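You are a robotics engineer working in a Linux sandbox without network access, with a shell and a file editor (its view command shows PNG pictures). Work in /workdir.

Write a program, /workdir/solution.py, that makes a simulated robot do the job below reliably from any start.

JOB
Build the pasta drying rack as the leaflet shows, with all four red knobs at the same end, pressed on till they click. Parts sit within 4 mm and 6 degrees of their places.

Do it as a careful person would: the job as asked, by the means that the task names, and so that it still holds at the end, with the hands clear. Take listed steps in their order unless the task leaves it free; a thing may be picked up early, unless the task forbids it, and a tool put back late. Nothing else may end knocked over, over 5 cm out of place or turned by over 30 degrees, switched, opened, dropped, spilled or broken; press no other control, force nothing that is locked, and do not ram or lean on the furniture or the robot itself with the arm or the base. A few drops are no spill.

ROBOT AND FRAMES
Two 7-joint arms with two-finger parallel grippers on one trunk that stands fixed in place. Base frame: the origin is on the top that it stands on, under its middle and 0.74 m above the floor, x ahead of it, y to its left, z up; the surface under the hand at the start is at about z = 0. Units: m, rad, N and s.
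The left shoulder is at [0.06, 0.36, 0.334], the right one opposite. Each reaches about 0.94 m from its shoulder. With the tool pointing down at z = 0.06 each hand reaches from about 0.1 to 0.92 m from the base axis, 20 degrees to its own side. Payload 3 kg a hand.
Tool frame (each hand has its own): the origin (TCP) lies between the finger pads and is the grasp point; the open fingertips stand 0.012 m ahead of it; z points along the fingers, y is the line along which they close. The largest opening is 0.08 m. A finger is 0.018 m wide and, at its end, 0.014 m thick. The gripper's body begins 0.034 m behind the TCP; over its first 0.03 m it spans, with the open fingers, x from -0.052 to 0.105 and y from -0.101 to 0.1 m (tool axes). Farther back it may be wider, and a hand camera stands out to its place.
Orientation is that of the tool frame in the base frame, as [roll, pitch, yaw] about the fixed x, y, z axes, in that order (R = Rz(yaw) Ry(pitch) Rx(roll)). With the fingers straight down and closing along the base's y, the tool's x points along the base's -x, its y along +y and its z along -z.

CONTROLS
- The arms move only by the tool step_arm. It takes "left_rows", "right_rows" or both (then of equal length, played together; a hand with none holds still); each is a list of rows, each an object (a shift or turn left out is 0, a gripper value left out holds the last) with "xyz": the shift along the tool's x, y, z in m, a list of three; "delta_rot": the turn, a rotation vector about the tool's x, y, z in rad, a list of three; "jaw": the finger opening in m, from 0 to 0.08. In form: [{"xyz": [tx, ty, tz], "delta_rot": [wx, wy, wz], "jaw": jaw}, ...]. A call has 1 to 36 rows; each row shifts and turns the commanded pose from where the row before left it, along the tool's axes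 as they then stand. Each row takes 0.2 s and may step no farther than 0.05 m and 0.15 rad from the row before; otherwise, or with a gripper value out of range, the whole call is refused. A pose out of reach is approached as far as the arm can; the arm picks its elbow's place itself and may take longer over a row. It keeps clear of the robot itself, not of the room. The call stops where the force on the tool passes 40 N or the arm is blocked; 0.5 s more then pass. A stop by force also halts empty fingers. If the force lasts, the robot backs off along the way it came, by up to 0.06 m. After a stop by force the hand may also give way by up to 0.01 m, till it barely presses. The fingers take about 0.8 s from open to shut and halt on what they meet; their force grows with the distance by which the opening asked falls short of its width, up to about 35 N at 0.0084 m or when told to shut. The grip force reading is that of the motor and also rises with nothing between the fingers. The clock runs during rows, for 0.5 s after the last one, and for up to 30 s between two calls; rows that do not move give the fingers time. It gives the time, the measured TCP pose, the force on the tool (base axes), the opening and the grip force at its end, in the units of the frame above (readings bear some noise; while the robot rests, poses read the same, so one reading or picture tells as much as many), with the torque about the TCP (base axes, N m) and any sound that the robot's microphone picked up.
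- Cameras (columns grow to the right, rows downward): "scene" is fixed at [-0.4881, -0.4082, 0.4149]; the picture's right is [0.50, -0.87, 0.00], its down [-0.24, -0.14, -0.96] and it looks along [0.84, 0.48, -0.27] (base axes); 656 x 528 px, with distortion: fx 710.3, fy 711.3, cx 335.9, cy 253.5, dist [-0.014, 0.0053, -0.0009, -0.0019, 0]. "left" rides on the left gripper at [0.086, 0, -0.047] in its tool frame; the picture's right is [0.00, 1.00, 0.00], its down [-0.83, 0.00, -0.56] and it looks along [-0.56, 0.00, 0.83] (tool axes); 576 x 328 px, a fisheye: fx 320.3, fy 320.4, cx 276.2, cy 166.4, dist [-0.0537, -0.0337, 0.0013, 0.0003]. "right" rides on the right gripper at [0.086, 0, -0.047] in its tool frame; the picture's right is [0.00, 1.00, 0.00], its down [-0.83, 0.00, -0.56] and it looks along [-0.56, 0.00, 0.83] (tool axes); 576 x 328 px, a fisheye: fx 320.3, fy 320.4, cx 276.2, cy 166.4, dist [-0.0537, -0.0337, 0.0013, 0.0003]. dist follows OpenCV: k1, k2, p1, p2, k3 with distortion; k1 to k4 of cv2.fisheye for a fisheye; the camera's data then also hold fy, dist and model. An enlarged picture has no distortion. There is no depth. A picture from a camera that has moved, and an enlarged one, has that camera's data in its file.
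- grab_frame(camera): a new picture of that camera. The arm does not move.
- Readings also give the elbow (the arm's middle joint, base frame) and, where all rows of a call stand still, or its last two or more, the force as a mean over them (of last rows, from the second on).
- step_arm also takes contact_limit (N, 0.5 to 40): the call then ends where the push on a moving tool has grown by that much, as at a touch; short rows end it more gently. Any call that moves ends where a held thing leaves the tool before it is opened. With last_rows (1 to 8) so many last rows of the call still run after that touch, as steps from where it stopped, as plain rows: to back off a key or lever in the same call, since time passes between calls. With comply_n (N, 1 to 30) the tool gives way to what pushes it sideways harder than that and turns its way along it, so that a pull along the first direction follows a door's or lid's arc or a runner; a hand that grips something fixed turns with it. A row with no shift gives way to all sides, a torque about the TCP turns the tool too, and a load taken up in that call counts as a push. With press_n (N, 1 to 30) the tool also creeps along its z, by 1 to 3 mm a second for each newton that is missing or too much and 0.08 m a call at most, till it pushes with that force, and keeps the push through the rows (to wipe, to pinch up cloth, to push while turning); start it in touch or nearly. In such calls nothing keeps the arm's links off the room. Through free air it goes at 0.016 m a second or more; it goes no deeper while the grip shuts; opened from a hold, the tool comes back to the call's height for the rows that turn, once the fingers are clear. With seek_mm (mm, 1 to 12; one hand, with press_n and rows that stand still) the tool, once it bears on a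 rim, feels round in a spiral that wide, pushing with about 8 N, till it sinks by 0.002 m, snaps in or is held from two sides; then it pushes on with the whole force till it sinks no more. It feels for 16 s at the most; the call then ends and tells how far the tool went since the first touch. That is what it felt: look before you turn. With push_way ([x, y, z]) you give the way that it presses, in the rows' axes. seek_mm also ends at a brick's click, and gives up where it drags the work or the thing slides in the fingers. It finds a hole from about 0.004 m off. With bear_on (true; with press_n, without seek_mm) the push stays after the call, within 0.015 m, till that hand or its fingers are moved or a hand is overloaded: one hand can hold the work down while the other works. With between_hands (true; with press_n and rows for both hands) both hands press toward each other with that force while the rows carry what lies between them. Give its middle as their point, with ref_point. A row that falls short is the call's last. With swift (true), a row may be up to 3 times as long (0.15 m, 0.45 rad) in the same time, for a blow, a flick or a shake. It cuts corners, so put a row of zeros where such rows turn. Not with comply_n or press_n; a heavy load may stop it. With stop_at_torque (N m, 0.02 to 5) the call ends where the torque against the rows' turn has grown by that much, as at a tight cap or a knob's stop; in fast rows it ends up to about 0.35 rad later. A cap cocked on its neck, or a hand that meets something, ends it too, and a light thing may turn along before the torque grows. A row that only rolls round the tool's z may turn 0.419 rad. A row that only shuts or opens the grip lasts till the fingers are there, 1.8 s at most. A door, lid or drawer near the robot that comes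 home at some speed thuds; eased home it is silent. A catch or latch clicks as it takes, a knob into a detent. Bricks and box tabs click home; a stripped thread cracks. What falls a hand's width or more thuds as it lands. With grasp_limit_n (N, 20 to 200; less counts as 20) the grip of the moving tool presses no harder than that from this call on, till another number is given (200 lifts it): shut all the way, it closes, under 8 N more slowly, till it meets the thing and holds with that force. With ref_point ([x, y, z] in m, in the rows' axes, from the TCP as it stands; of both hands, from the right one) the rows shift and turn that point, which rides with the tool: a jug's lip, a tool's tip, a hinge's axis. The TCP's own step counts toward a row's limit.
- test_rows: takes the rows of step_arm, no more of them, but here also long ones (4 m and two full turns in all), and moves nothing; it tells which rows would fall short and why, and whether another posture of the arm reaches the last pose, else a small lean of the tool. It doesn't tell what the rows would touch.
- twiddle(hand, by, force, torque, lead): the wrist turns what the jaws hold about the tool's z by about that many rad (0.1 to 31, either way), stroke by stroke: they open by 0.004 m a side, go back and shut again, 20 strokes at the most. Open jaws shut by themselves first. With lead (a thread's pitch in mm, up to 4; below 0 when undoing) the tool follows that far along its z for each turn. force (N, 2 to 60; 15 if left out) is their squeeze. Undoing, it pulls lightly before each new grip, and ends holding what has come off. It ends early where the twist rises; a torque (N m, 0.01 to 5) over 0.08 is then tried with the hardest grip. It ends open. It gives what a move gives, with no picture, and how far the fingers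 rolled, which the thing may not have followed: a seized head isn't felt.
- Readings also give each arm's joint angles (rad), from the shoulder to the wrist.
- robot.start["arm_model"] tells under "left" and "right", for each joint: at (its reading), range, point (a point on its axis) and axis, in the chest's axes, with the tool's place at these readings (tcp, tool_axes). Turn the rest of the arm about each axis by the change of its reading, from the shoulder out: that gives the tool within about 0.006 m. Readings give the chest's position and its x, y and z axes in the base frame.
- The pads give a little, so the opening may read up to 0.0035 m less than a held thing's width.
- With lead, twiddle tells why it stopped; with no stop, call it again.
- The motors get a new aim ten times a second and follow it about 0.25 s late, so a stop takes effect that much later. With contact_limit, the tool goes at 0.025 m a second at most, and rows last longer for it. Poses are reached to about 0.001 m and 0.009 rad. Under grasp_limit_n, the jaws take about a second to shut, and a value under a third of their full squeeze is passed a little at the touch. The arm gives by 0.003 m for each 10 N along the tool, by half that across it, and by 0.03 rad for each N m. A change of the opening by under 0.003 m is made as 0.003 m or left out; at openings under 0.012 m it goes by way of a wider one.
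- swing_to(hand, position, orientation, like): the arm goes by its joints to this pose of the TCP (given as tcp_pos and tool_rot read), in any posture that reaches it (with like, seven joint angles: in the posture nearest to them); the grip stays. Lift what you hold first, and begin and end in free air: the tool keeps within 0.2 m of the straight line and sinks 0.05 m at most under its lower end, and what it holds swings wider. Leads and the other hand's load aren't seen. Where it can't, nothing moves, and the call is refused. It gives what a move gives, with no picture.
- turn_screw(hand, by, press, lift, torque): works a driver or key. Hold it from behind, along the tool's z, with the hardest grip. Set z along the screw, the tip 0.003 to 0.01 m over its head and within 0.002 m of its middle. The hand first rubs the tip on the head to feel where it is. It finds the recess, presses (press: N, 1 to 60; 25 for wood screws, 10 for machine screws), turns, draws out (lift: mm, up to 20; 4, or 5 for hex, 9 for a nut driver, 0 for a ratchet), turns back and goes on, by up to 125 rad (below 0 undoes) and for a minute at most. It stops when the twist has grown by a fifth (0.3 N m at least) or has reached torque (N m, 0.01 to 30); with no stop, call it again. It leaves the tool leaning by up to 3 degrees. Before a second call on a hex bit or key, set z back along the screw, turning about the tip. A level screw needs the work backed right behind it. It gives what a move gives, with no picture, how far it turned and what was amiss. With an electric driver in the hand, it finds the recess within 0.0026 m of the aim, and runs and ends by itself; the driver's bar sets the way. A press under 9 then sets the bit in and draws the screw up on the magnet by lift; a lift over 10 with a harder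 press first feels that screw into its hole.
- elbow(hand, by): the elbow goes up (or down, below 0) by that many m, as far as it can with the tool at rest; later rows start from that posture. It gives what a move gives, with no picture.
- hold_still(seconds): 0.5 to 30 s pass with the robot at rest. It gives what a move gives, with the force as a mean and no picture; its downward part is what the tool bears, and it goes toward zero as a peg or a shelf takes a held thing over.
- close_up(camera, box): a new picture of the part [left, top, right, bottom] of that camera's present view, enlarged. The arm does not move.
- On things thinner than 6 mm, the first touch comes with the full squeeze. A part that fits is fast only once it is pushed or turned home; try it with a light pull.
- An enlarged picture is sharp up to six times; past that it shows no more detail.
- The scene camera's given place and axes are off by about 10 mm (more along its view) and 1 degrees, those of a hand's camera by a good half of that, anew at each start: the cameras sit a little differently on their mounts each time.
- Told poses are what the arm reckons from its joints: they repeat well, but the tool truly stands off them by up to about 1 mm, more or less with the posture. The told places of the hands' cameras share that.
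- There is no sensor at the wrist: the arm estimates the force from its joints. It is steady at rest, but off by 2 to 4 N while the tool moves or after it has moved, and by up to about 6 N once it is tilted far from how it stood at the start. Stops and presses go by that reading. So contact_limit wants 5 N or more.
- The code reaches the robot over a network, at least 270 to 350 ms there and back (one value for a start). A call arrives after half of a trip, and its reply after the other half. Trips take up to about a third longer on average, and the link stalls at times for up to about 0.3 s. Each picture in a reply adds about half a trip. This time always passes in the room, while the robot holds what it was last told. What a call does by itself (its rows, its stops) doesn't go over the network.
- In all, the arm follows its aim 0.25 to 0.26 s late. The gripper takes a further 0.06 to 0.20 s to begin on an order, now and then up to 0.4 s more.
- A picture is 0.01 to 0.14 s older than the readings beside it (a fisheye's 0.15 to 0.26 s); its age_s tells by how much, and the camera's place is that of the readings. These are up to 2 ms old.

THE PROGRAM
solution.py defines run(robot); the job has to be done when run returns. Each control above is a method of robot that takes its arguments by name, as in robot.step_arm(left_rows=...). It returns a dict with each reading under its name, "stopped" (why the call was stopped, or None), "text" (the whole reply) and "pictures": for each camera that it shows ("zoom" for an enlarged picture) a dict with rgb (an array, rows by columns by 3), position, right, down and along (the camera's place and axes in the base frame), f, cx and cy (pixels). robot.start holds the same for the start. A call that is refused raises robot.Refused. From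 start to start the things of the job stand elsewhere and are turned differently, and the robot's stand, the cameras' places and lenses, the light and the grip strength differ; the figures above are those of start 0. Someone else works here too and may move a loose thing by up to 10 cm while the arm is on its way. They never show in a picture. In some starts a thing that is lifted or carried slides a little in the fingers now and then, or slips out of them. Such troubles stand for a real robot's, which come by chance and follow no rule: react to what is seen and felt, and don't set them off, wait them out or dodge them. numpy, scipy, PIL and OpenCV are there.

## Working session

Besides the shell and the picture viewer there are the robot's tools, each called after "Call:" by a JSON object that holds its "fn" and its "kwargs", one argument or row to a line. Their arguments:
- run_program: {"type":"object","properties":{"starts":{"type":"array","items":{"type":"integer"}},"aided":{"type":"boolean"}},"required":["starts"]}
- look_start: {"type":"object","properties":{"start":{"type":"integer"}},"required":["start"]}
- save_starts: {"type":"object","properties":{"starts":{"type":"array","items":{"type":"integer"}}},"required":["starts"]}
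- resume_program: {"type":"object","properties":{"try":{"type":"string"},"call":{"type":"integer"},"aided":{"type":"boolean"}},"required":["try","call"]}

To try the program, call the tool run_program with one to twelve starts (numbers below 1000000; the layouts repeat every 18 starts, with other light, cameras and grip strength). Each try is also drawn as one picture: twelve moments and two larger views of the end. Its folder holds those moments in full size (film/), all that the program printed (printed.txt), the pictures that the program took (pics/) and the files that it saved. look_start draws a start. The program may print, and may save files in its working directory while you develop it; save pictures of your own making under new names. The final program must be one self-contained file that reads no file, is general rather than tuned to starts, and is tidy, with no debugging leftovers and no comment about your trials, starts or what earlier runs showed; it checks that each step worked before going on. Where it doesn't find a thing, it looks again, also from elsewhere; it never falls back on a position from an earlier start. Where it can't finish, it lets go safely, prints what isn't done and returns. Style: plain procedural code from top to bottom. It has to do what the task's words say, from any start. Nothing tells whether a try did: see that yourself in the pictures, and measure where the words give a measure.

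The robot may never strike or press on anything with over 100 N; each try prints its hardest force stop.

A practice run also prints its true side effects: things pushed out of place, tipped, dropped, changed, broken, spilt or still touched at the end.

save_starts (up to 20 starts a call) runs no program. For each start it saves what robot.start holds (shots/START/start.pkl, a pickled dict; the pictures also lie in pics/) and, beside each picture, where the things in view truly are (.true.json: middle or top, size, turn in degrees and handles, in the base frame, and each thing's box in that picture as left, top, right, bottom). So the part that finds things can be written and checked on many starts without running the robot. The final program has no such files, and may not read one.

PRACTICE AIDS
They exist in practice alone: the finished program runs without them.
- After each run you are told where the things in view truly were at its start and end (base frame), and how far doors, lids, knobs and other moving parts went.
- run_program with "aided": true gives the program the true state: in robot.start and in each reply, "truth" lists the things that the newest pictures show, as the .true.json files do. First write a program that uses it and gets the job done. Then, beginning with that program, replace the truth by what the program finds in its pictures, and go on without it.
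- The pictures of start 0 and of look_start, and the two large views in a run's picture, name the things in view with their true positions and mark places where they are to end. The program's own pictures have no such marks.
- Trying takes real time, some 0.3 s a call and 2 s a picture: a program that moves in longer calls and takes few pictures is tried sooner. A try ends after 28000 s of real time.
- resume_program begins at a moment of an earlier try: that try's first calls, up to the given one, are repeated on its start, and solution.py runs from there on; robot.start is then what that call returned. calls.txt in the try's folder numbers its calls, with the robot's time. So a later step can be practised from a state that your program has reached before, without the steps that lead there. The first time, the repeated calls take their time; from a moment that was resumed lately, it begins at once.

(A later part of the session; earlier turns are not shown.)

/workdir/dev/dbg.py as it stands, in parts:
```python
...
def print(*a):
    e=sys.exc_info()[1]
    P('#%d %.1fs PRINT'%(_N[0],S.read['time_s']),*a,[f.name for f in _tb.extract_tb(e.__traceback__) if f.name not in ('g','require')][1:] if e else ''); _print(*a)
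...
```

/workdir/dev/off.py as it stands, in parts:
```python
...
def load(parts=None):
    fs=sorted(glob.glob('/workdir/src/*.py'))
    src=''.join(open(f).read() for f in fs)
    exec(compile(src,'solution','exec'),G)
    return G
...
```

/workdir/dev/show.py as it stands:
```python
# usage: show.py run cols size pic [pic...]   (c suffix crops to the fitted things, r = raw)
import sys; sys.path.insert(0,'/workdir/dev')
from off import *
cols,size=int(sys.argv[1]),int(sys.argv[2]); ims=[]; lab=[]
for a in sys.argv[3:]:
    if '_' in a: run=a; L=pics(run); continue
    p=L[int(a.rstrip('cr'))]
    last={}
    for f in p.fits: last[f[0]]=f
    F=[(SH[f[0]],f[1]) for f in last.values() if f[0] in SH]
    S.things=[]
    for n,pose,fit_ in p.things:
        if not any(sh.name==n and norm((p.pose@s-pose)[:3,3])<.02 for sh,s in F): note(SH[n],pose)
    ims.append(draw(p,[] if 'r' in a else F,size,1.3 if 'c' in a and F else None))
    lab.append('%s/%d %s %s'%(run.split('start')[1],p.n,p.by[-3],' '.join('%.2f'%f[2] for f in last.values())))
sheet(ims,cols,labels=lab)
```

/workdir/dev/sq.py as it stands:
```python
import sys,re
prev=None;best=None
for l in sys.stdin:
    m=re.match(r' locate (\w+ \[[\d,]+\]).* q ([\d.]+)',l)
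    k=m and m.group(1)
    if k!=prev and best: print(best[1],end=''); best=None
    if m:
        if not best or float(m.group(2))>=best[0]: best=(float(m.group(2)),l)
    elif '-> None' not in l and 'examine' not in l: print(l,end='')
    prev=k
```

Call:
{"fn": "run_program", "kwargs": {
  "starts": [47,48,49,50,51,52,53,38,39,42,43,54],
  "aided": true
}}

```text
start 47: the program ran to its end; ended at 1661 s after 776 calls; force stops 0; side effects: none; picture: runs/028_start47/film.png
truly, at the start (base frame, m): pasta rack base middle [0.317, 0.15, 0.019], turned -97.0 degrees; flour tray middle [0.429, -0.099, 0.018], turned -33.0 degrees; rack upright middle [0.318, -0.198, 0.094], turned -89.0 degrees; rack upright middle [0.319, -0.263, 0.094], turned -89.0 degrees; drying rod middle [0.253, 0.446, 0.027], turned -165.0 degrees; drying rod middle [0.302, 0.459, 0.027], turned -165.0 degrees; drying rod middle [0.351, 0.473, 0.027], turned -165.0 degrees; drying rod middle [0.399, 0.486, 0.027], turned 15.0 degrees; rod knob middle [0.231, -0.055, 0.021], turned 1.0 degrees; rod knob middle [0.232, -0.115, 0.021], turned 1.0 degrees; rod knob middle [0.291, -0.054, 0.021], turned 1.0 degrees; rod knob middle [0.292, -0.114, 0.021], turned 1.0 degrees; pasta rack leaflet middle [0.609, 0.427, 0.133], turned -91.0 degrees; upright board middle [0.317, -0.153, 0.015], turned -89.0 degrees; rod board middle [0.326, 0.466, 0.014], turned -75.0 degrees
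truly, at the end (base frame, m): pasta rack base middle [0.369, 0.15, 0.019], turned -90.0 degrees; flour tray middle [0.368, 0.15, 0.04], turned -90.0 degrees; rack upright middle [0.369, 0.24, 0.094], turned 90.0 degrees; rack upright middle [0.369, 0.061, 0.094], turned 90.0 degrees; drying rod middle [0.435, 0.151, 0.159], turned 180.0 degrees; drying rod middle [0.391, 0.152, 0.159], turned 180.0 degrees; drying rod middle [0.347, 0.152, 0.159], turned 180.0 degrees; drying rod middle [0.303, 0.151, 0.159], turned -180.0 degrees; rod knob middle [0.347, 0.042, 0.159], turned 0.0 degrees; rod knob middle [0.435, 0.042, 0.159], turned 0.0 degrees; rod knob middle [0.304, 0.042, 0.159], turned 0.0 degrees; rod knob middle [0.39, 0.043, 0.159], turned 0.0 degrees; gingham napkin middle [0.326, -0.468, 0.021], its own corners [[0.291, -0.417, 0.0], [0.237, -0.488, 0.0], [0.437, -0.566, 0.0], [0.397, -0.399, 0.0]], 32% lying open; pasta rack leaflet middle [0.609, 0.427, 0.133], turned -91.0 degrees; rod board middle [0.326, 0.465, 0.014], turned -75.0 degrees
Setback: the fingers met something beside the rod.
Setback: the fingers met something beside the rod.
Setback: the fingers met something beside the rod.
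The rack is built.

start 48: the program ran to its end; ended at 1749 s after 822 calls; force stops 0; side effects: none; picture: runs/028_start48/film.png
truly, at the start (base frame, m): pasta rack base middle [0.246, 0.094, 0.019], turned -175.0 degrees; flour tray middle [0.432, -0.103, 0.018], turned -49.0 degrees; rack upright middle [0.329, -0.258, 0.094], turned -86.0 degrees; rack upright middle [0.334, -0.323, 0.094], turned -86.0 degrees; drying rod middle [0.258, 0.348, 0.027], turned -171.0 degrees; drying rod middle [0.308, 0.355, 0.027], turned -171.0 degrees; drying rod middle [0.358, 0.363, 0.027], turned -171.0 degrees; drying rod middle [0.407, 0.371, 0.027], turned 9.0 degrees; rod knob middle [0.233, -0.12, 0.021], turned 4.0 degrees; rod knob middle [0.238, -0.18, 0.021], turned 4.0 degrees; rod knob middle [0.293, -0.115, 0.021], turned 4.0 degrees; rod knob middle [0.297, -0.175, 0.021], turned 4.0 degrees; pasta rack leaflet middle [0.607, 0.304, 0.133], turned -88.0 degrees; upright board middle [0.325, -0.213, 0.015], turned -86.0 degrees; rod board middle [0.332, 0.359, 0.014], turned -81.0 degrees
truly, at the end (base frame, m): pasta rack base middle [0.401, 0.091, 0.019], turned -85.0 degrees; flour tray middle [0.401, 0.09, 0.04], turned 95.0 degrees; rack upright middle [0.393, 0.18, 0.094], turned 95.0 degrees; rack upright middle [0.409, 0.001, 0.094], turned 95.0 degrees; drying rod middle [0.467, 0.098, 0.159], turned -175.0 degrees; drying rod middle [0.423, 0.095, 0.159], turned -175.0 degrees; drying rod middle [0.379, 0.09, 0.159], turned -175.0 degrees; drying rod middle [0.336, 0.086, 0.159], turned -175.0 degrees; rod knob middle [0.433, -0.013, 0.159], turned 5.0 degrees; rod knob middle [0.477, -0.011, 0.159], turned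 5.0 degrees; rod knob middle [0.345, -0.022, 0.159], turned 5.0 degrees; rod knob middle [0.389, -0.019, 0.159], turned 5.0 degrees; gingham napkin middle [0.326, -0.518, 0.021], its own corners [[0.291, -0.467, 0.0], [0.237, -0.538, 0.0], [0.437, -0.616, 0.0], [0.397, -0.449, 0.0]], 32% lying open; rod board middle [0.333, 0.357, 0.014], turned -81.0 degrees; pasta rack leaflet middle [0.607, 0.304, 0.133], turned -88.0 degrees
Setback: the fingers met something beside the rod.
Setback: the fingers met something beside the rod.
Setback: the knob does not go over the rod.
The rack is built.

start 49: the program ran to its end; ended at 1798 s after 842 calls; force stops 0; side effects: none; picture: runs/028_start49/film.png
truly, at the start (base frame, m): pasta rack base middle [0.241, -0.017, 0.019], turned 144.0 degrees; flour tray middle [0.408, -0.242, 0.018], turned -24.0 degrees; rack upright middle [0.33, -0.349, 0.094], turned -85.0 degrees; rack upright middle [0.335, -0.414, 0.094], turned -85.0 degrees; drying rod middle [0.253, 0.299, 0.027], turned 178.0 degrees; drying rod middle [0.304, 0.297, 0.027], turned 178.0 degrees; drying rod middle [0.354, 0.295, 0.027], turned 178.0 degrees; drying rod middle [0.404, 0.293, 0.027], turned -2.0 degrees; rod knob middle [0.233, -0.212, 0.021], turned 5.0 degrees; rod knob middle [0.238, -0.272, 0.021], turned 5.0 degrees; rod knob middle [0.292, -0.207, 0.021], turned 5.0 degrees; rod knob middle [0.298, -0.266, 0.021], turned 5.0 degrees; pasta rack leaflet middle [0.574, 0.194, 0.133], turned -89.0 degrees; upright board middle [0.326, -0.304, 0.015], turned -85.0 degrees; gingham napkin middle [0.326, -0.618, 0.021], its own corners [[0.291, -0.567, 0.0], [0.237, -0.638, 0.0], [0.437, -0.716, 0.0], [0.397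, -0.549, 0.0]], 32% lying open
truly, at the end (base frame, m): pasta rack base middle [0.37, 0.005, 0.019], turned 90.0 degrees; flour tray middle [0.37, 0.005, 0.04], turned -90.0 degrees; rack upright middle [0.37, -0.085, 0.094], turned 90.0 degrees; rack upright middle [0.37, 0.095, 0.094], turned 90.0 degrees; drying rod middle [0.436, 0.006, 0.159], turned 180.0 degrees; drying rod middle [0.392, 0.006, 0.159], turned 180.0 degrees; drying rod middle [0.348, 0.006, 0.159], turned 180.0 degrees; drying rod middle [0.304, 0.006, 0.159], turned 180.0 degrees; rod knob middle [0.391, -0.103, 0.159], turned 0.0 degrees; rod knob middle [0.435, -0.103, 0.159], turned 0.0 degrees; rod knob middle [0.303, -0.103, 0.159], turned 0.0 degrees; rod knob middle [0.348, -0.103, 0.159], turned 0.0 degrees; gingham napkin middle [0.326, -0.618, 0.021], its own corners [[0.291, -0.567, 0.0], [0.237, -0.638, 0.0], [0.437, -0.716, 0.0], [0.397, -0.549, 0.0]], 32% lying open; upright board middle [0.327, -0.304, 0.015], turned -85.0 degrees; rod board middle [0.328, 0.295, 0.014], turned -92.0 degrees; pasta rack leaflet middle [0.574, 0.194, 0.133], turned -89.0 degrees
Setback: the fingers met something beside the rod.
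Setback: the fingers met something beside the rod.
Setback: the knob has been moved.
The rack is built.

start 50: the program ran to its end; ended at 1552 s after 740 calls; force stops 0; side effects: none; picture: runs/028_start50/film.png
truly, at the start (base frame, m): pasta rack base middle [0.256, 0.154, 0.019], turned 14.0 degrees; flour tray middle [0.43, -0.068, 0.018], turned -90.0 degrees; rack upright middle [0.422, -0.2, 0.094], turned -72.0 degrees; rack upright middle [0.442, -0.262, 0.094], turned -72.0 degrees; drying rod middle [0.239, 0.398, 0.027], turned -170.0 degrees; drying rod middle [0.289, 0.406, 0.027], turned -170.0 degrees; drying rod middle [0.339, 0.415, 0.027], turned -170.0 degrees; drying rod middle [0.387, 0.423, 0.027], turned 10.0 degrees; rod knob middle [0.297, -0.088, 0.021], turned 18.0 degrees; rod knob middle [0.315, -0.145, 0.021], turned 18.0 degrees; rod knob middle [0.354, -0.07, 0.021], turned 18.0 degrees; rod knob middle [0.372, -0.127, 0.021], turned 18.0 degrees; pasta rack leaflet middle [0.585, 0.349, 0.133], turned -91.0 degrees; upright board middle [0.408, -0.157, 0.015], turned -72.0 degrees; rod board middle [0.313, 0.411, 0.014], turned -80.0 degrees
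truly, at the end (base frame, m): pasta rack base middle [0.36, 0.131, 0.019], turned 90.0 degrees; flour tray middle [0.361, 0.129, 0.04], turned -89.0 degrees; rack upright middle [0.359, 0.221, 0.094], turned 90.0 degrees; rack upright middle [0.36, 0.041, 0.094], turned 91.0 degrees; drying rod middle [0.426, 0.133, 0.159], turned -180.0 degrees; drying rod middle [0.381, 0.132, 0.159], turned -179.0 degrees; drying rod middle [0.338, 0.134, 0.159], turned -180.0 degrees; drying rod middle [0.293, 0.132, 0.159], turned -179.0 degrees; rod knob middle [0.382, 0.023, 0.159], turned 1.0 degrees; rod knob middle [0.427, 0.024, 0.159], turned 1.0 degrees; rod knob middle [0.295, 0.023, 0.159], turned 1.0 degrees; rod knob middle [0.338, 0.024, 0.159], turned 0.0 degrees; gingham napkin middle [0.326, -0.468, 0.021], its own corners [[0.291, -0.417, 0.0], [0.237, -0.488, 0.0], [0.437, -0.566, 0.0], [0.397, -0.399, 0.0]], 32% lying open; pasta rack leaflet middle [0.585, 0.349, 0.133], turned -91.0 degrees; rod board middle [0.314, 0.409, 0.014], turned -80.0 degrees
Setback: no upright is where it seemed to be.
Setback: the fingers met something beside the rod.
Setback: the fingers met something beside the rod.
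The rack is built.

start 51: the program ran to its end; ended at 1668 s after 786 calls; force stops 0; side effects: none; picture: runs/028_start51/film.png
truly, at the start (base frame, m): pasta rack base middle [0.339, -0.02, 0.019], turned 0.0 degrees; flour tray middle [0.432, -0.208, 0.018], turned -73.0 degrees; rack upright middle [0.326, -0.301, 0.094], turned -100.0 degrees; rack upright middle [0.315, -0.365, 0.094], turned -100.0 degrees; drying rod middle [0.258, 0.364, 0.027], turned -164.0 degrees; drying rod middle [0.306, 0.378, 0.027], turned -164.0 degrees; drying rod middle [0.355, 0.392, 0.027], turned -164.0 degrees; drying rod middle [0.402, 0.405, 0.027], turned 16.0 degrees; rod knob middle [0.266, -0.144, 0.021], turned -10.0 degrees; rod knob middle [0.256, -0.203, 0.021], turned -10.0 degrees; rod knob middle [0.326, -0.154, 0.021], turned -10.0 degrees; rod knob middle [0.316, -0.213, 0.021], turned -10.0 degrees; pasta rack leaflet middle [0.597, 0.302, 0.133], turned -93.0 degrees; upright board middle [0.334, -0.256, 0.015], turned -100.0 degrees; gingham napkin middle [0.326, -0.568, 0.021], its own corners [[0.291, -0.517, 0.0], [0.237, -0.588, 0.0], [0.436, -0.666, 0.0], [0.397, -0.499, 0.0]], 32% lying open
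truly, at the end (base frame, m): pasta rack base middle [0.371, 0.058, 0.019], turned 90.0 degrees; flour tray middle [0.371, 0.059, 0.04], turned -89.0 degrees; rack upright middle [0.37, 0.147, 0.094], turned -90.0 degrees; rack upright middle [0.371, -0.031, 0.094], turned -90.0 degrees; drying rod middle [0.437, 0.06, 0.159], turned 0.0 degrees; drying rod middle [0.393, 0.061, 0.159], turned -180.0 degrees; drying rod middle [0.349, 0.06, 0.159], turned -179.0 degrees; drying rod middle [0.304, 0.06, 0.159], turned -180.0 degrees; rod knob middle [0.35, -0.049, 0.159], turned 1.0 degrees; rod knob middle [0.438, -0.05, 0.159], turned -180.0 degrees; rod knob middle [0.305, -0.049, 0.159], turned 1.0 degrees; rod knob middle [0.394, -0.049, 0.159], turned -180.0 degrees; gingham napkin middle [0.326, -0.568, 0.021], its own corners [[0.291, -0.517, 0.0], [0.237, -0.588, 0.0], [0.436, -0.666, 0.0], [0.397, -0.499, 0.0]], 32% lying open; rod board middle [0.33, 0.384, 0.014], turned -74.0 degrees; pasta rack leaflet middle [0.597, 0.302, 0.133], turned -93.0 degrees; upright board middle [0.334, -0.256, 0.015], turned -100.0 degrees
Setback: the fingers met something beside the rod.
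Setback: the fingers met something beside the rod.
The rack is built.

start 52: the program ran to its end; ended at 1967 s after 885 calls; force stops 0; side effects: none; picture: runs/028_start52/film.png
truly, at the start (base frame, m): pasta rack base middle [0.228, -0.006, 0.019], turned -1.0 degrees; flour tray middle [0.446, -0.198, 0.018], turned -15.0 degrees; rack upright middle [0.387, -0.362, 0.094], turned -84.0 degrees; rack upright middle [0.394, -0.426, 0.094], turned -84.0 degrees; drying rod middle [0.251, 0.367, 0.027], turned 153.0 degrees; drying rod middle [0.296, 0.345, 0.027], turned 153.0 degrees; drying rod middle [0.341, 0.322, 0.027], turned 153.0 degrees; drying rod middle [0.385, 0.299, 0.027], turned -27.0 degrees; rod knob middle [0.288, -0.227, 0.021], turned 6.0 degrees; rod knob middle [0.294, -0.286, 0.021], turned 6.0 degrees; rod knob middle [0.347, -0.22, 0.021], turned 6.0 degrees; rod knob middle [0.354, -0.28, 0.021], turned 6.0 degrees; upright board middle [0.383, -0.317, 0.015], turned -84.0 degrees; pasta rack leaflet middle [0.602, 0.263, 0.133], turned -92.0 degrees; gingham napkin middle [0.326, -0.618, 0.021], its own corners [[0.291, -0.567, 0.0], [0.237, -0.638, 0.0], [0.437, -0.716, 0.0], [0.397, -0.549, 0.0]], 32% lying open
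truly, at the end (base frame, m): pasta rack base middle [0.371, 0.004, 0.019], turned -90.0 degrees; flour tray middle [0.371, 0.004, 0.04], turned 90.0 degrees; rack upright middle [0.371, -0.086, 0.094], turned 90.0 degrees; rack upright middle [0.37, 0.094, 0.094], turned 90.0 degrees; drying rod middle [0.437, 0.005, 0.159], turned -180.0 degrees; drying rod middle [0.392, 0.007, 0.159], turned -180.0 degrees; drying rod middle [0.349, 0.005, 0.159], turned -180.0 degrees; drying rod middle [0.305, 0.006, 0.159], turned -180.0 degrees; rod knob middle [0.392, -0.102, 0.159], turned 0.0 degrees; rod knob middle [0.437, -0.104, 0.159], turned 0.0 degrees; rod knob middle [0.305, -0.103, 0.159], turned 0.0 degrees; rod knob middle [0.349, -0.104, 0.159], turned 0.0 degrees; gingham napkin middle [0.326, -0.618, 0.021], its own corners [[0.291, -0.567, 0.0], [0.237, -0.638, 0.0], [0.437, -0.716, 0.0], [0.397, -0.549, 0.0]], 32% lying open; upright board middle [0.383, -0.317, 0.015], turned -84.0 degrees; rod board middle [0.318, 0.332, 0.014], turned -117.0 degrees; pasta rack leaflet middle [0.602, 0.263, 0.133], turned -92.0 degrees
Setback: the fingers met something beside the rod.
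Setback: the fingers met something beside the rod.
Setback: the fingers met something beside the rod.
Setback: the fingers met something beside the rod.
Setback: the fingers missed the knob.
The rack is built.

start 53: the program ran to its end; ended at 2087 s after 915 calls; force stops 0; side effects: none; picture: runs/028_start53/film.png
truly, at the start (base frame, m): pasta rack base middle [0.215, 0.112, 0.019], turned 165.0 degrees; flour tray middle [0.411, -0.115, 0.018], turned -107.0 degrees; rack upright middle [0.302, -0.258, 0.094], turned -94.0 degrees; rack upright middle [0.297, -0.323, 0.094], turned -94.0 degrees; drying rod middle [0.221, 0.39, 0.027], turned -179.0 degrees; drying rod middle [0.272, 0.391, 0.027], turned -179.0 degrees; drying rod middle [0.322, 0.392, 0.027], turned -179.0 degrees; drying rod middle [0.372, 0.393, 0.027], turned 1.0 degrees; rod knob middle [0.226, -0.108, 0.021], turned -4.0 degrees; rod knob middle [0.222, -0.168, 0.021], turned -4.0 degrees; rod knob middle [0.286, -0.112, 0.021], turned -4.0 degrees; rod knob middle [0.282, -0.171, 0.021], turned -4.0 degrees; pasta rack leaflet middle [0.544, 0.343, 0.133], turned -95.0 degrees; upright board middle [0.304, -0.213, 0.015], turned -94.0 degrees
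truly, at the end (base frame, m): pasta rack base middle [0.35, 0.094, 0.019], turned 90.0 degrees; flour tray middle [0.35, 0.095, 0.04], turned -90.0 degrees; rack upright middle [0.35, 0.185, 0.094], turned -90.0 degrees; rack upright middle [0.349, 0.005, 0.094], turned -90.0 degrees; drying rod middle [0.416, 0.096, 0.159], turned -180.0 degrees; drying rod middle [0.371, 0.096, 0.159], turned -180.0 degrees; drying rod middle [0.328, 0.096, 0.159], turned -180.0 degrees; drying rod middle [0.283, 0.096, 0.159], turned -180.0 degrees; rod knob middle [0.328, -0.013, 0.159], turned 180.0 degrees; rod knob middle [0.416, -0.014, 0.159], turned 0.0 degrees; rod knob middle [0.283, -0.013, 0.159], turned 0.0 degrees; rod knob middle [0.372, -0.013, 0.159], turned 0.0 degrees; pasta rack leaflet middle [0.544, 0.343, 0.133], turned -95.0 degrees; gingham napkin middle [0.326, -0.518, 0.021], its own corners [[0.291, -0.467, 0.0], [0.237, -0.538, 0.0], [0.437, -0.616, 0.0], [0.397, -0.449, 0.0]], 32% lying open; rod board middle [0.297, 0.389, 0.014], turned -89.0 degrees
Setback: the fingers missed the base.
Setback: the fingers met something beside the rod.
Setback: the fingers met something beside the rod.
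Setback: the fingers met something beside the rod.
Setback: the fingers met something beside the rod.
Setback: the knob has been moved.
The rack is built.

start 38: the program ran to its end; ended at 2402 s after 1064 calls; force stops 0; side effects: none; picture: runs/028_start38/film.png
truly, at the start (base frame, m): pasta rack base middle [0.237, -0.005, 0.019], turned 51.0 degrees; flour tray middle [0.393, -0.261, 0.018], turned -94.0 degrees; rack upright middle [0.315, -0.362, 0.094], turned -94.0 degrees; rack upright middle [0.31, -0.427, 0.094], turned -94.0 degrees; drying rod middle [0.242, 0.364, 0.027], turned 168.0 degrees; drying rod middle [0.291, 0.354, 0.027], turned 168.0 degrees; drying rod middle [0.34, 0.343, 0.027], turned 168.0 degrees; drying rod middle [0.389, 0.332, 0.027], turned -12.0 degrees; rod knob middle [0.242, -0.211, 0.021], turned -5.0 degrees; rod knob middle [0.237, -0.271, 0.021], turned -5.0 degrees; rod knob middle [0.301, -0.216, 0.021], turned -5.0 degrees; rod knob middle [0.297, -0.276, 0.021], turned -5.0 degrees; pasta rack leaflet middle [0.582, 0.263, 0.133], turned -88.0 degrees; rod board middle [0.315, 0.348, 0.014], turned -102.0 degrees
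truly, at the end (base frame, m): pasta rack base middle [0.37, 0.035, 0.019], turned 90.0 degrees; flour tray middle [0.371, 0.035, 0.04], turned -90.0 degrees; rack upright middle [0.37, -0.055, 0.094], turned -90.0 degrees; rack upright middle [0.37, 0.125, 0.094], turned -90.0 degrees; drying rod middle [0.435, 0.041, 0.159], turned 180.0 degrees; drying rod middle [0.392, 0.042, 0.159], turned 180.0 degrees; drying rod middle [0.348, 0.043, 0.159], turned 180.0 degrees; drying rod middle [0.304, 0.037, 0.159], turned -180.0 degrees; rod knob middle [0.242, -0.211, 0.021], turned -5.0 degrees; rod knob middle [0.237, -0.271, 0.021], turned -5.0 degrees; rod knob middle [0.304, -0.072, 0.159], turned -180.0 degrees; rod knob middle [0.296, -0.275, 0.021], turned -5.0 degrees; gingham napkin middle [0.326, -0.618, 0.021], its own corners [[0.291, -0.567, 0.0], [0.237, -0.638, 0.0], [0.437, -0.716, 0.0], [0.397, -0.549, 0.0]], 32% lying open; rod board middle [0.314, 0.348, 0.014], turned -102.0 degrees; upright board middle [0.319, -0.318, 0.015], turned -94.0 degrees; pasta rack leaflet middle [0.582, 0.263, 0.133], turned -88.0 degrees
Setback: the base has been moved.
Setback: the fingers met something beside the rod.
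Setback: the fingers met something beside the rod.
Setback: the knob could not be carried over.
Setback: no knob is where it seemed to be.
Setback: no knob is where it seemed to be.
Setback: the knob could not be carried over.
Setback: no knob is where it seemed to be.
Setback: no knob is where it seemed to be.
Setback: no knob is where it seemed to be.
Setback: the knob could not be carried over.
Setback: no knob is where it seemed to be.
Giving up, as 9 tries have failed. Not done: knob 2, knob 3, knob 4, truing up.

start 39: the program ran to its end; ended at 2401 s after 1026 calls; force stops 1, the hardest at 57 N; side effects: none; picture: runs/028_start39/film.png
truly, at the start (base frame, m): pasta rack base middle [0.229, -0.007, 0.019], turned -105.0 degrees; flour tray middle [0.403, -0.28, 0.018], turned 160.0 degrees; rack upright middle [0.304, -0.363, 0.094], turned -89.0 degrees; rack upright middle [0.305, -0.428, 0.094], turned -89.0 degrees; drying rod middle [0.257, 0.328, 0.027], turned -173.0 degrees; drying rod middle [0.307, 0.334, 0.027], turned -173.0 degrees; drying rod middle [0.357, 0.341, 0.027], turned -173.0 degrees; drying rod middle [0.406, 0.347, 0.027], turned 7.0 degrees; rod knob middle [0.216, -0.22, 0.021], turned 1.0 degrees; rod knob middle [0.217, -0.28, 0.021], turned 1.0 degrees; rod knob middle [0.276, -0.218, 0.021], turned 1.0 degrees; rod knob middle [0.277, -0.278, 0.021], turned 1.0 degrees; pasta rack leaflet middle [0.606, 0.233, 0.133], turned -89.0 degrees; upright board middle [0.303, -0.318, 0.015], turned -89.0 degrees
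truly, at the end (base frame, m): pasta rack base middle [0.37, 0.041, 0.019], turned -90.0 degrees; flour tray middle [0.37, 0.039, 0.04], turned 90.0 degrees; rack upright middle [0.371, -0.049, 0.094], turned 90.0 degrees; rack upright middle [0.369, 0.129, 0.094], turned 90.0 degrees; drying rod middle [0.436, 0.043, 0.159], turned -179.0 degrees; drying rod middle [0.392, 0.043, 0.159], turned -179.0 degrees; drying rod middle [0.348, 0.043, 0.159], turned -180.0 degrees; drying rod middle [0.304, 0.042, 0.159], turned -180.0 degrees; rod knob middle [0.394, -0.066, 0.159], turned 1.0 degrees; rod knob middle [0.217, -0.28, 0.021], turned 1.0 degrees; rod knob middle [0.305, -0.067, 0.159], turned 1.0 degrees; rod knob middle [0.349, -0.066, 0.159], turned 1.0 degrees; gingham napkin middle [0.326, -0.618, 0.021], its own corners [[0.291, -0.567, 0.0], [0.237, -0.638, 0.0], [0.436, -0.716, 0.0], [0.397, -0.549, 0.0]], 32% lying open; rod board middle [0.336, 0.337, 0.014], turned -83.0 degrees; upright board middle [0.303, -0.318, 0.015], turned -89.0 degrees; pasta rack leaflet middle [0.606, 0.233, 0.133], turned -89.0 degrees
Setback: the base did not follow the hand.
Setback: the tray slipped out of the fingers.
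Setback: the fingers met something beside the rod.
Setback: the fingers met something beside the rod.
Setback: the rod is not where it was.
Setback: the fingers met something beside the knob.
Setback: the knob lies where it cannot be taken.
Setback: the fingers met something beside the knob.
Setback: the knob lies where it cannot be taken.
Setback: the fingers met something beside the knob.
Setback: the knob lies where it cannot be taken.
Setback: the fingers met something beside the knob.
Setback: the knob lies where it cannot be taken.
Giving up, as 9 tries have failed. Not done: knob 4, truing up.

start 42: the program ran to its end; ended at 1831 s after 848 calls; force stops 0; side effects: none; picture: runs/028_start42/film.png
truly, at the start (base frame, m): pasta rack base middle [0.243, 0.104, 0.019], turned 42.0 degrees; flour tray middle [0.418, -0.16, 0.018], turned -132.0 degrees; rack upright middle [0.354, -0.252, 0.094], turned -78.0 degrees; rack upright middle [0.367, -0.316, 0.094], turned -78.0 degrees; drying rod middle [0.227, 0.412, 0.027], turned -168.0 degrees; drying rod middle [0.277, 0.423, 0.027], turned -168.0 degrees; drying rod middle [0.326, 0.433, 0.027], turned -168.0 degrees; drying rod middle [0.374, 0.444, 0.027], turned 12.0 degrees; rod knob middle [0.241, -0.127, 0.021], turned 12.0 degrees; rod knob middle [0.253, -0.186, 0.021], turned 12.0 degrees; rod knob middle [0.3, -0.115, 0.021], turned 12.0 degrees; rod knob middle [0.312, -0.174, 0.021], turned 12.0 degrees; pasta rack leaflet middle [0.579, 0.339, 0.133], turned -86.0 degrees; upright board middle [0.345, -0.208, 0.015], turned -78.0 degrees; rod board middle [0.301, 0.428, 0.014], turned -78.0 degrees
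truly, at the end (base frame, m): pasta rack base middle [0.37, 0.114, 0.019], turned 90.0 degrees; flour tray middle [0.37, 0.113, 0.04], turned -90.0 degrees; rack upright middle [0.369, 0.204, 0.094], turned 90.0 degrees; rack upright middle [0.369, 0.023, 0.094], turned 90.0 degrees; drying rod middle [0.435, 0.116, 0.159], turned -180.0 degrees; drying rod middle [0.391, 0.116, 0.159], turned 0.0 degrees; drying rod middle [0.347, 0.116, 0.159], turned -180.0 degrees; drying rod middle [0.304, 0.116, 0.159], turned -180.0 degrees; rod knob middle [0.392, 0.007, 0.159], turned 0.0 degrees; rod knob middle [0.436, 0.007, 0.159], turned 0.0 degrees; rod knob middle [0.304, 0.007, 0.159], turned 0.0 degrees; rod knob middle [0.348, 0.007, 0.159], turned 0.0 degrees; gingham napkin middle [0.326, -0.518, 0.021], its own corners [[0.291, -0.467, 0.0], [0.237, -0.538, 0.0], [0.436, -0.616, 0.0], [0.397, -0.449, 0.0]], 32% lying open; pasta rack leaflet middle [0.579, 0.339, 0.133], turned -86.0 degrees; rod board middle [0.302, 0.425, 0.014], turned -78.0 degrees
Setback: the upright did not go down its slot.
Setback: the tray slipped out of the fingers.
Setback: the fingers met something beside the rod.
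Setback: the fingers met something beside the rod.
Setback: the fingers met something beside the rod.
The rack is built.

start 43: the program ran to its end; ended at 1229 s after 524 calls; force stops 1, the hardest at 53 N; side effects: bed napkin was pushed out of place; picture: runs/028_start43/film.png
truly, at the start (base frame, m): pasta rack base middle [0.258, 0.034, 0.019], turned 0.0 degrees; flour tray middle [0.433, -0.143, 0.018], turned 45.0 degrees; rack upright middle [0.321, -0.25, 0.094], turned -93.0 degrees; rack upright middle [0.318, -0.315, 0.094], turned -93.0 degrees; drying rod middle [0.242, 0.335, 0.027], turned -178.0 degrees; drying rod middle [0.292, 0.337, 0.027], turned -178.0 degrees; drying rod middle [0.343, 0.339, 0.027], turned -178.0 degrees; drying rod middle [0.392, 0.34, 0.027], turned 2.0 degrees; rod knob middle [0.243, -0.101, 0.021], turned -3.0 degrees; rod knob middle [0.24, -0.161, 0.021], turned -3.0 degrees; rod knob middle [0.303, -0.104, 0.021], turned -3.0 degrees; rod knob middle [0.3, -0.164, 0.021], turned -3.0 degrees; pasta rack leaflet middle [0.567, 0.323, 0.133], turned -84.0 degrees; upright board middle [0.323, -0.205, 0.015], turned -93.0 degrees; rod board middle [0.317, 0.338, 0.014], turned -88.0 degrees
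truly, at the end (base frame, m): pasta rack base middle [0.369, 0.07, 0.019], turned 90.0 degrees; flour tray middle [0.433, -0.143, 0.018], turned 45.0 degrees; rack upright middle [0.369, 0.16, 0.094], turned -90.0 degrees; rack upright middle [0.298, -0.527, 0.008], turned 90.0 degrees; drying rod middle [0.242, 0.335, 0.027], turned -178.0 degrees; drying rod middle [0.292, 0.337, 0.027], turned -178.0 degrees; drying rod middle [0.343, 0.339, 0.027], turned -178.0 degrees; drying rod middle [0.392, 0.34, 0.027], turned 2.0 degrees; rod knob middle [0.243, -0.101, 0.021], turned -3.0 degrees; rod knob middle [0.24, -0.161, 0.021], turned -3.0 degrees; rod knob middle [0.303, -0.104, 0.021], turned -3.0 degrees; rod knob middle [0.3, -0.164, 0.021], turned -3.0 degrees; pasta rack leaflet middle [0.567, 0.323, 0.133], turned -84.0 degrees; gingham napkin middle [0.296, -0.52, 0.009], its own corners [[0.265, -0.452, 0.0], [0.212, -0.532, 0.001], [0.411, -0.614, 0.0], [0.345, -0.444, 0.0]], 32% lying open; rod board middle [0.317, 0.338, 0.014], turned -88.0 degrees
Setback: the upright did not go down its slot.
Setback: the upright did not go down its slot.
Setback: the upright did not go down its slot.
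Setback: the upright did not go down its slot.
Setback: the upright did not go down its slot.
Setback: the upright slipped out of the fingers.
Setback: no upright is where it seemed to be.
Setback: no upright is to be seen.
Setback: no upright is to be seen.
Setback: no upright is to be seen.
Setback: no upright is to be seen.
Setback: no upright is to be seen.
Giving up, as 9 tries have failed. Not done: upright 2, the tray, rod 1, rod 2, rod 3, rod 4, knob 1, knob 2, knob 3, knob 4, truing up.

start 54: the program ran to its end; ended at 1502 s after 726 calls; force stops 0; side effects: none; picture: runs/028_start54/film.png
truly, at the start (base frame, m): pasta rack base middle [0.238, 0.144, 0.019], turned 61.0 degrees; flour tray middle [0.372, -0.082, 0.018], turned 171.0 degrees; rack upright middle [0.278, -0.21, 0.094], turned -90.0 degrees; rack upright middle [0.278, -0.275, 0.094], turned -90.0 degrees; drying rod middle [0.196, 0.512, 0.027], turned -178.0 degrees; drying rod middle [0.246, 0.514, 0.027], turned -178.0 degrees; drying rod middle [0.297, 0.515, 0.027], turned -178.0 degrees; drying rod middle [0.346, 0.517, 0.027], turned 2.0 degrees; rod knob middle [0.193, -0.065, 0.021], turned 0.0 degrees; rod knob middle [0.193, -0.125, 0.021], turned 0.0 degrees; rod knob middle [0.253, -0.065, 0.021], turned 0.0 degrees; rod knob middle [0.253, -0.125, 0.021], turned 0.0 degrees; pasta rack leaflet middle [0.547, 0.342, 0.133], turned -95.0 degrees; rod board middle [0.271, 0.514, 0.014], turned -88.0 degrees; upright board middle [0.278, -0.165, 0.015], turned -90.0 degrees
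truly, at the end (base frame, m): pasta rack base middle [0.351, 0.125, 0.019], turned 90.0 degrees; flour tray middle [0.351, 0.126, 0.04], turned 90.0 degrees; rack upright middle [0.351, 0.215, 0.094], turned 90.0 degrees; rack upright middle [0.35, 0.035, 0.094], turned 90.0 degrees; drying rod middle [0.417, 0.127, 0.159], turned 179.0 degrees; drying rod middle [0.373, 0.128, 0.159], turned 180.0 degrees; drying rod middle [0.328, 0.127, 0.159], turned 180.0 degrees; drying rod middle [0.285, 0.126, 0.159], turned -180.0 degrees; rod knob middle [0.328, 0.018, 0.159], turned 0.0 degrees; rod knob middle [0.416, 0.018, 0.159], turned 0.0 degrees; rod knob middle [0.285, 0.017, 0.159], turned 0.0 degrees; rod knob middle [0.372, 0.019, 0.159], turned 0.0 degrees; pasta rack leaflet middle [0.547, 0.342, 0.133], turned -95.0 degrees; gingham napkin middle [0.276, -0.468, 0.021], its own corners [[0.241, -0.417, 0.0], [0.187, -0.488, 0.0], [0.387, -0.566, 0.0], [0.347, -0.399, 0.0]], 32% lying open; rod board middle [0.271, 0.514, 0.014], turned -88.0 degrees
Setback: no rod is where it seemed to be.
The rack is built.
```

```bash
cd /workdir && for s in 47 52; do grep -B5 "PRINT Setback: the fingers met something beside the rod" runs/028_start$s/trace.txt | grep -v "^--" | python3 dev/sq.py | sed "s/the force on the tool changed.*got\"//" | cut -c1-220 | head -18; done
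```

```text
#303 655.9s > pick [left,rodT[275.7, 550.3, 26.9][-0.0, 0.2, -74.6],[T[55.5, 0.0, 1.9][-180.0, 15.0, -180.0],0.01,0.019,[-13.2, 48.2, 21.9],T[0.0, 0.0, 0.0][0.0, 0.0, 0.0]]]
     locate rod [75] T[276.1, 550.2, 27.0][-0.0, 0.1, -74.5] d [ 0.2  0.5  0.1 -0.  -0.2  2.5] q 0.69
     #308 664.5s step_arm ["stopped in row 8 (left hand): ] l F[ 0.  -1.   0.1] M[0.09, -0.1, -0.11] p[283.5, 521.6, 40.5] w18.9
  #308 664.5s move [left,T[291.0, 496.8, 28.8][-180.0, 14.9, 105.5]] -> False
#308 664.5s PRINT Setback: the fingers met something beside the rod. ['fit_rod', 'thread_rod', 'fetch', 'pick', 'take_hold', 'close_on']
#342 748.7s > pick [left,rodT[275.8, 550.0, 26.9][-0.0, 0.2, -74.6],[T[54.1, 0.0, 7.2][-180.0, 15.0, -180.0],0.01,0.019,[-13.3, 48.2, 21.9],T[0.0, 0.0, 0.0][0.0, 0.0, 0.0]]]
     locate rod [84] T[276.4, 550.0, 27.1][0.0, 0.2, -74.5] d [ 0.2  0.6  0.2  0.  -0.1  1.6] q 0.67
     #347 758.0s step_arm ["stopped in row 11 (left hand): ] l F[-0.5 -0.1 -1.6] M[0.0, -0.08, 0.14] p[286.3, 514.4, 42.2] w18.9
  #347 758.0s move [left,T[290.8, 497.8, 34.2][180.0, 14.8, 105.5]] -> False
#347 758.0s PRINT Setback: the fingers met something beside the rod. ['fit_rod', 'thread_rod', 'fetch', 'pick', 'take_hold', 'close_on']
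#457 1002.8s > pick [left,rodT[227.4, 536.2, 27.1][0.0, 0.0, -74.5],[T[53.8, 0.0, 3.9][180.0, -30.0, -0.0],0.01,0.019,[-13.3, 48.2, 20.9],T[0.0, 0.0, 0.0][0.0, 0.0, 0.0]]]
     locate rod [107] T[227.8, 536.2, 27.1][0.0, 0.0, -74.5] d [0.1 0.4 0.  0.  0.2 0.8] q 0.80
     #462 1015.9s step_arm ["stopped in row 8 (left hand): ] l F[-1.2 -2.3 -1.2] M[0.14, -0.14, -0.03] p[235.4, 508.8, 41.5] w18.9
  #462 1015.9s move [left,T[242.2, 484.4, 31.0][-180.0, -30.0, -74.5]] -> False
#462 1015.9s PRINT Setback: the fingers met something beside the rod. ['fit_rod', 'thread_rod', 'fetch', 'pick', 'take_hold', 'close_on']
#307 683.3s > pick [left,rodT[339.2, 429.0, 27.6][0.0, 0.0, -116.8],[T[55.5, 0.0, 1.9][-180.0, 15.0, -180.0],0.01,0.019,[22.5, 44.6, 21.9],T[0.0, 0.0, 0.0][0.0, 0.0, 0.0]]]
     locate rod [75] T[339.3, 429.4, 27.7][0.0, 0.0, -116.8] d [-0.3 -0.1  0.1 -0.  -0.2 -0.9] q 0.67
     #312 692.0s step_arm ["stopped in row 8 (left hand): ] l F[-0.8 -0.6  0.4] M[-0.04, -0.19, 0.06] p[326.2, 402.3, 41.1] w19.0
  #312 692.0s move [left,T[314.2, 379.8, 29.6][180.0, 15.0, 63.2]] -> False
#312 692.0s PRINT Setback: the fingers met something beside the rod. ['fit_rod', 'thread_rod', 'fetch', 'pick', 'take_hold', 'close_on']
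#345 776.6s > pick [left,rodT[339.1, 428.9, 27.5][0.0, 0.1, -116.8],[T[54.1, 0.0, 7.2][-180.0, 15.0, -180.0],0.01,0.019,[22.5, 44.6, 21.9],T[0.0, 0.0, 0.0][0.0, 0.0, 0.0]]]
     locate rod [84] T[339.2, 429.0, 27.5][-0.0, 0.1, -116.8] d [-0.1 -0.   0.1 -0.  -0.2 -0.6] q 0.66
     #350 786.1s step_arm ["stopped in row 11 (left hand): ] l F[-1.  -0.3  1.4] M[0.06, -0.27, -0.03] p[321.8, 394.6, 42.6] w19.0
  #350 786.1s move [left,T[314.8, 380.8, 34.7][-180.0, 14.9, 63.2]] -> False
#350 786.1s PRINT Setback: the fingers met something beside the rod. ['fit_rod', 'thread_rod', 'fetch', 'pick', 'take_hold', 'close_on']
#458 1024.7s > pick [left,rodT[293.8, 451.2, 26.8][0.0, 0.1, -116.8],[T[55.0, 0.0, 1.7][180.0, -30.0, -0.0],0.01,0.019,[22.6, 44.6, 20.9],T[0.0, 0.0, 0.0][0.0, 0.0, 0.0]]]
     locate rod [107] T[293.9, 452.0, 26.8][0.0, 0.1, -116.8] d [-0.8 -0.3  0.1  0.   0.1 -0. ] q 0.70
     #463 1037.6s step_arm ["stopped in row 8 (left hand): ] l F[ 0.5 -0.3  0.5] M[0.14, -0.2, 0.01] p[281.6, 427.1, 40.6] w19.0
  #463 1037.6s move [left,T[269.0, 402.9, 28.5][-180.0, -29.9, -116.8]] -> False
#463 1037.6s PRINT Setback: the fingers met something beside the rod. ['fit_rod', 'thread_rod', 'fetch', 'pick', 'take_hold', 'close_on']
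#500 1131.0s > pick [left,rodT[293.5, 450.4, 27.5][0.0, 0.2, -116.7],[T[52.2, 0.0, 6.5][180.0, -30.0, -0.0],0.01,0.019,[22.5, 44.6, 20.9],T[0.0, 0.0, 0.0][0.0, 0.0, 0.0]]]
     locate rod [116] T[293.0, 450.4, 27.5][0.0, 0.2, -116.7] d [ 0.2 -0.5  0.   0.   0.   0.9] q 0.62
     #505 1144.3s step_arm ["stopped in row 10 (left hand): ] l F[-1.  -0.7  3.3] M[0.17, -0.23, 0.16] p[278.8, 421.4, 43.3] w19.0
```

```bash
cd /workdir && ./t 028_start43 "fit_upright \[0.09" 70 400 | sed "s/the force on the tool changed.*got\"//" | grep -v "find_rack\|inspect" | cut -c1-200
```

```text
== 028_start43
#176 380.2s > fit_upright [0.09]
 locate upright [51,52] T[317.9,-314.6,160.0][-0.1,0.1,-92.9] d [-0.1 0. -0.2 0.3 0.4 -0.1] q 0.95
#181 392.7s > pick [right,uprightT[317.9,-314.6,160.0][-0.1,0.1,-92.9],[T[0.0,0.0,4.0][-180.0,-20.0,-90.0],0.012,0.034
 locate upright [53] T[317.7,-314.4,160.1][-0.1,0.1,-92.9] d [-0.2 -0.2 0.1 0.2 -0. -0. ] q 0.97
 locate base [54,55] T[368.4,69.2,31.8][0.0,0.0,-89.8] d [0.1 0.1 -0.3 0.3 0.1 0.5] q 0.76
 best upright [54,55] T[368.8,-20.4,202.3][0.1,0.0,-89.8] d [0.5 -0.5 -5.4 2.3 -0.2 0.8] q 0.47
 steer True [0.7,0.6,0.3] [-0.2 0.8 -1.2]
 #201 437.9s step_arm ["stopped in row 4 (right hand): ] r F[-0.8 0.1 0.5] M[0.12,-0.11,0.01] p[370.3,-20.3,182.3] w11.3
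 #201 437.9s move [right,T[369.5,-20.8,168.3][179.9,-20.2,-179.5]] -> False
#201 437.9s PRINT Setback: the upright did not go down its slot. ['fit_upright']
#215 474.9s > fit_upright [0.09]
 locate base [60,61] T[368.6,68.9,31.6][0.0,-0.0,-89.8] d [0.3 0.1 -0.3 0.3 0. 0.2] q 0.75
 best upright [60,61] T[367.9,-20.9,203.6][-5.9,-0.2,-89.5] d [0.3 -1.1 -3. -102.2 -6.3 3.8] q 0.47
 steer True [-0.1,-0.1,0.7] [-0.6 1.4 -0.4]
 #229 507.9s step_arm ["stopped in row 4 (right hand): ] r F[-1.9 0.7 0.1] M[0.32,-0.21,0.1] p[369.6,-20.0,184.9] w11.3
 #229 507.9s move [right,T[369.4,-20.7,170.5][179.4,-14.2,-179.6]] -> False
#229 507.9s PRINT Setback: the upright did not go down its slot. ['fit_upright']
 #232 514.3s swing_to ['heard: thud','stopped (right hand): the held thing left the tool'] r F[-1. 0.3 0.2] M[-0.05,-0.1,0.15] p[392.0,-454.8,376.4] w0.0
 #232 514.3s swing [right,[-330.8,-698.8,0.1,2588.3,-0.0,1252.1,-330.9]] -> False
 #232 514.3s travel [right,False] -> False
#244 546.7s > fit_upright [0.09]
#245 550.0s PRINT Setback: the upright slipped out of the fingers. ['fit_upright','carry','check_grip']
#259 584.5s > fit_upright [0.09]
#259 584.5s > survey [upright]
 locate upright [74,75] T[397.1,70.6,153.4][0.8,-0.3,-179.8] d [0. 0.2 -0.7 2.5 -0.1 -0.6] q 0.33
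#273 614.3s > survey [upright]
 locate upright [80,81] T[396.5,70.9,154.2][0.7,-0.4,-179.8] d [0. 0. -0.4 4.8 -1. -0.3] q 0.34
#287 645.5s > survey [upright]
 locate upright [86,87] T[396.0,70.9,153.9][0.4,-0.2,-179.8] d [0. 0.1 -0.5 1.7 -0.2 -0.1] q 0.31
#302 679.3s PRINT Setback: no upright is where it seemed to be. ['fit_upright','fetch','next_loose']
#315 711.3s > fit_upright [0.09]
#315 711.3s > survey [upright]
#345 780.0s PRINT Setback: no upright is to be seen. ['fit_upright','fetch','next_loose']
#359 824.4s > fit_upright [0.09]
#359 824.4s > survey [upright]
#389 888.5s PRINT Setback: no upright is to be seen. ['fit_upright','fetch','next_loose']
#403 931.1s > fit_upright [0.09]
#403 931.1s > survey [upright]
#433 995.6s PRINT Setback: no upright is to be seen. ['fit_upright','fetch','next_loose']
#447 1040.3s > fit_upright [0.09]
#447 1040.3s > survey [upright]
#477 1107.6s PRINT Setback: no upright is to be seen. ['fit_upright','fetch','next_loose']
#491 1154.1s > fit_upright [0.09]
#491 1154.1s > survey [upright]
#521 1218.6s PRINT Setback: no upright is to be seen. ['fit_upright','fetch','next_loose']
#523 1225.5s PRINT Giving up,as 9 tries have failed. Not done: upright 2,the tray,rod 1,rod 2,rod 3,rod 4,knob 1,knob 2,knob 3,knob 4,truing up. ['attempt','attempt']
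real 1939 cpu 280 pics 168
```

```bash
cd /workdir && cat > dev/slides.py <<'X'
import sys,glob,re,numpy as np
for f in sorted(sum((glob.glob('/workdir/runs/%s*/trace.txt'%a) for a in sys.argv[1:]),[])):
    prev=''
    for l in open(f):
        m=re.match(r'\s+best (\w+) (\[.*?\]) .* d \[(.*)\] q (.*)',l)
        if m and 'find_threaded' not in prev:
            d=np.array(m.group(3).split(),float)
            if abs(d[:3]).max()>3 or abs(d[4:] if m.group(1)!='upright' else d[3:]).max()>(60 if m.group(1)=='knob' else 30) or float(m.group(4))<.6: print(f.split('/')[3],m.group(1),m.group(2),np.rint(d).astype(int).tolist(),m.group(4))
        if 'left the tool' in l: print(f.split('/')[3],'LEFT',l.split()[0],l.split(' p[')[-1].strip())
        prev=l
X
python3 dev/slides.py 025 027 028; python3 - <<'X'
import pickle
L=pickle.load(open('/workdir/runs/028_start43/log.pkl','rb'))
for n in (54,55,60): print(n,[(t['centre'],t['tilt']) for t in L[n]['truth'] if 'rack upright' in t['name']],L[n]['hands'][1][1][:3,3])
X
python3 dev/show.py 3 520 028_start43 54 55 60
```

```text
027_start39 LEFT #622 270.2, 0.7, 195.9] w0.0
027_start40 LEFT #123 403.8, -108.8, 78.3] w29.4
027_start40 rod [101, 102] [-1, 0, 0, 0, 47, 0] 0.85
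027_start43 rod [71, 72] [0, 0, 0, 0, -41, 8] 0.88
027_start44 knob [118, 119] [-3, 0, 0, 0, -5, 0] 0.82
027_start44 knob [128, 129] [-3, 0, 2, 0, -1, 0] 0.74
028_start39 LEFT #45 240.6, 9.2, 50.6] w28.3
028_start39 LEFT #139 377.9, -271.1, 78.3] w26.6
028_start39 rod [107, 108] [5, 1, 0, 0, -12, -10] 0.76
028_start42 upright [39, 40] [0, 0, -9, -2, 2, 0] 0.93
028_start42 LEFT #144 435.1, -139.0, 63.7] w15.3
028_start43 upright [27, 28] [0, 0, -4, -3, -4, -1] 0.57
028_start43 upright [33, 34] [0, 0, -1, 6, 3, 0] 0.59
028_start43 upright [39, 40] [0, 0, -8, -23, -7, -2] 0.58
028_start43 upright [54, 55] [0, 0, -5, 2, 0, 1] 0.47
028_start43 upright [60, 61] [0, -1, -3, -102, -6, 4] 0.47
028_start43 LEFT #232 392.0, -454.8, 376.4] w0.0
028_start47 rod [100, 101] [0, 0, 0, 0, -1, -2] 0.53
028_start48 rod [110, 111] [3, 0, -9, 0, 12, -5] 0.86
028_start48 rod [116, 117] [1, 0, 0, 0, 0, -2] 0.52
028_start50 rod [82, 83] [0, 0, 0, 0, -1, -1] 0.46
028_start52 rod [100, 101] [0, 0, 0, 0, 3, 2] 0.57
028_start53 rod [50, 51] [1, 2, 1, 0, 62, -42] 0.80
54 [([0.369, 0.16, 0.094], 0), ([0.37, -0.02, 0.123], 0)] [ 0.3694 -0.02    0.2116]
55 [([0.369, 0.16, 0.094], 0), ([0.37, -0.02, 0.123], 0)] [ 0.3694 -0.0199  0.2117]
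60 [([0.369, 0.16, 0.094], 0), ([0.36, -0.021, 0.125], 6)] [ 0.3696 -0.0201  0.216 ]
```

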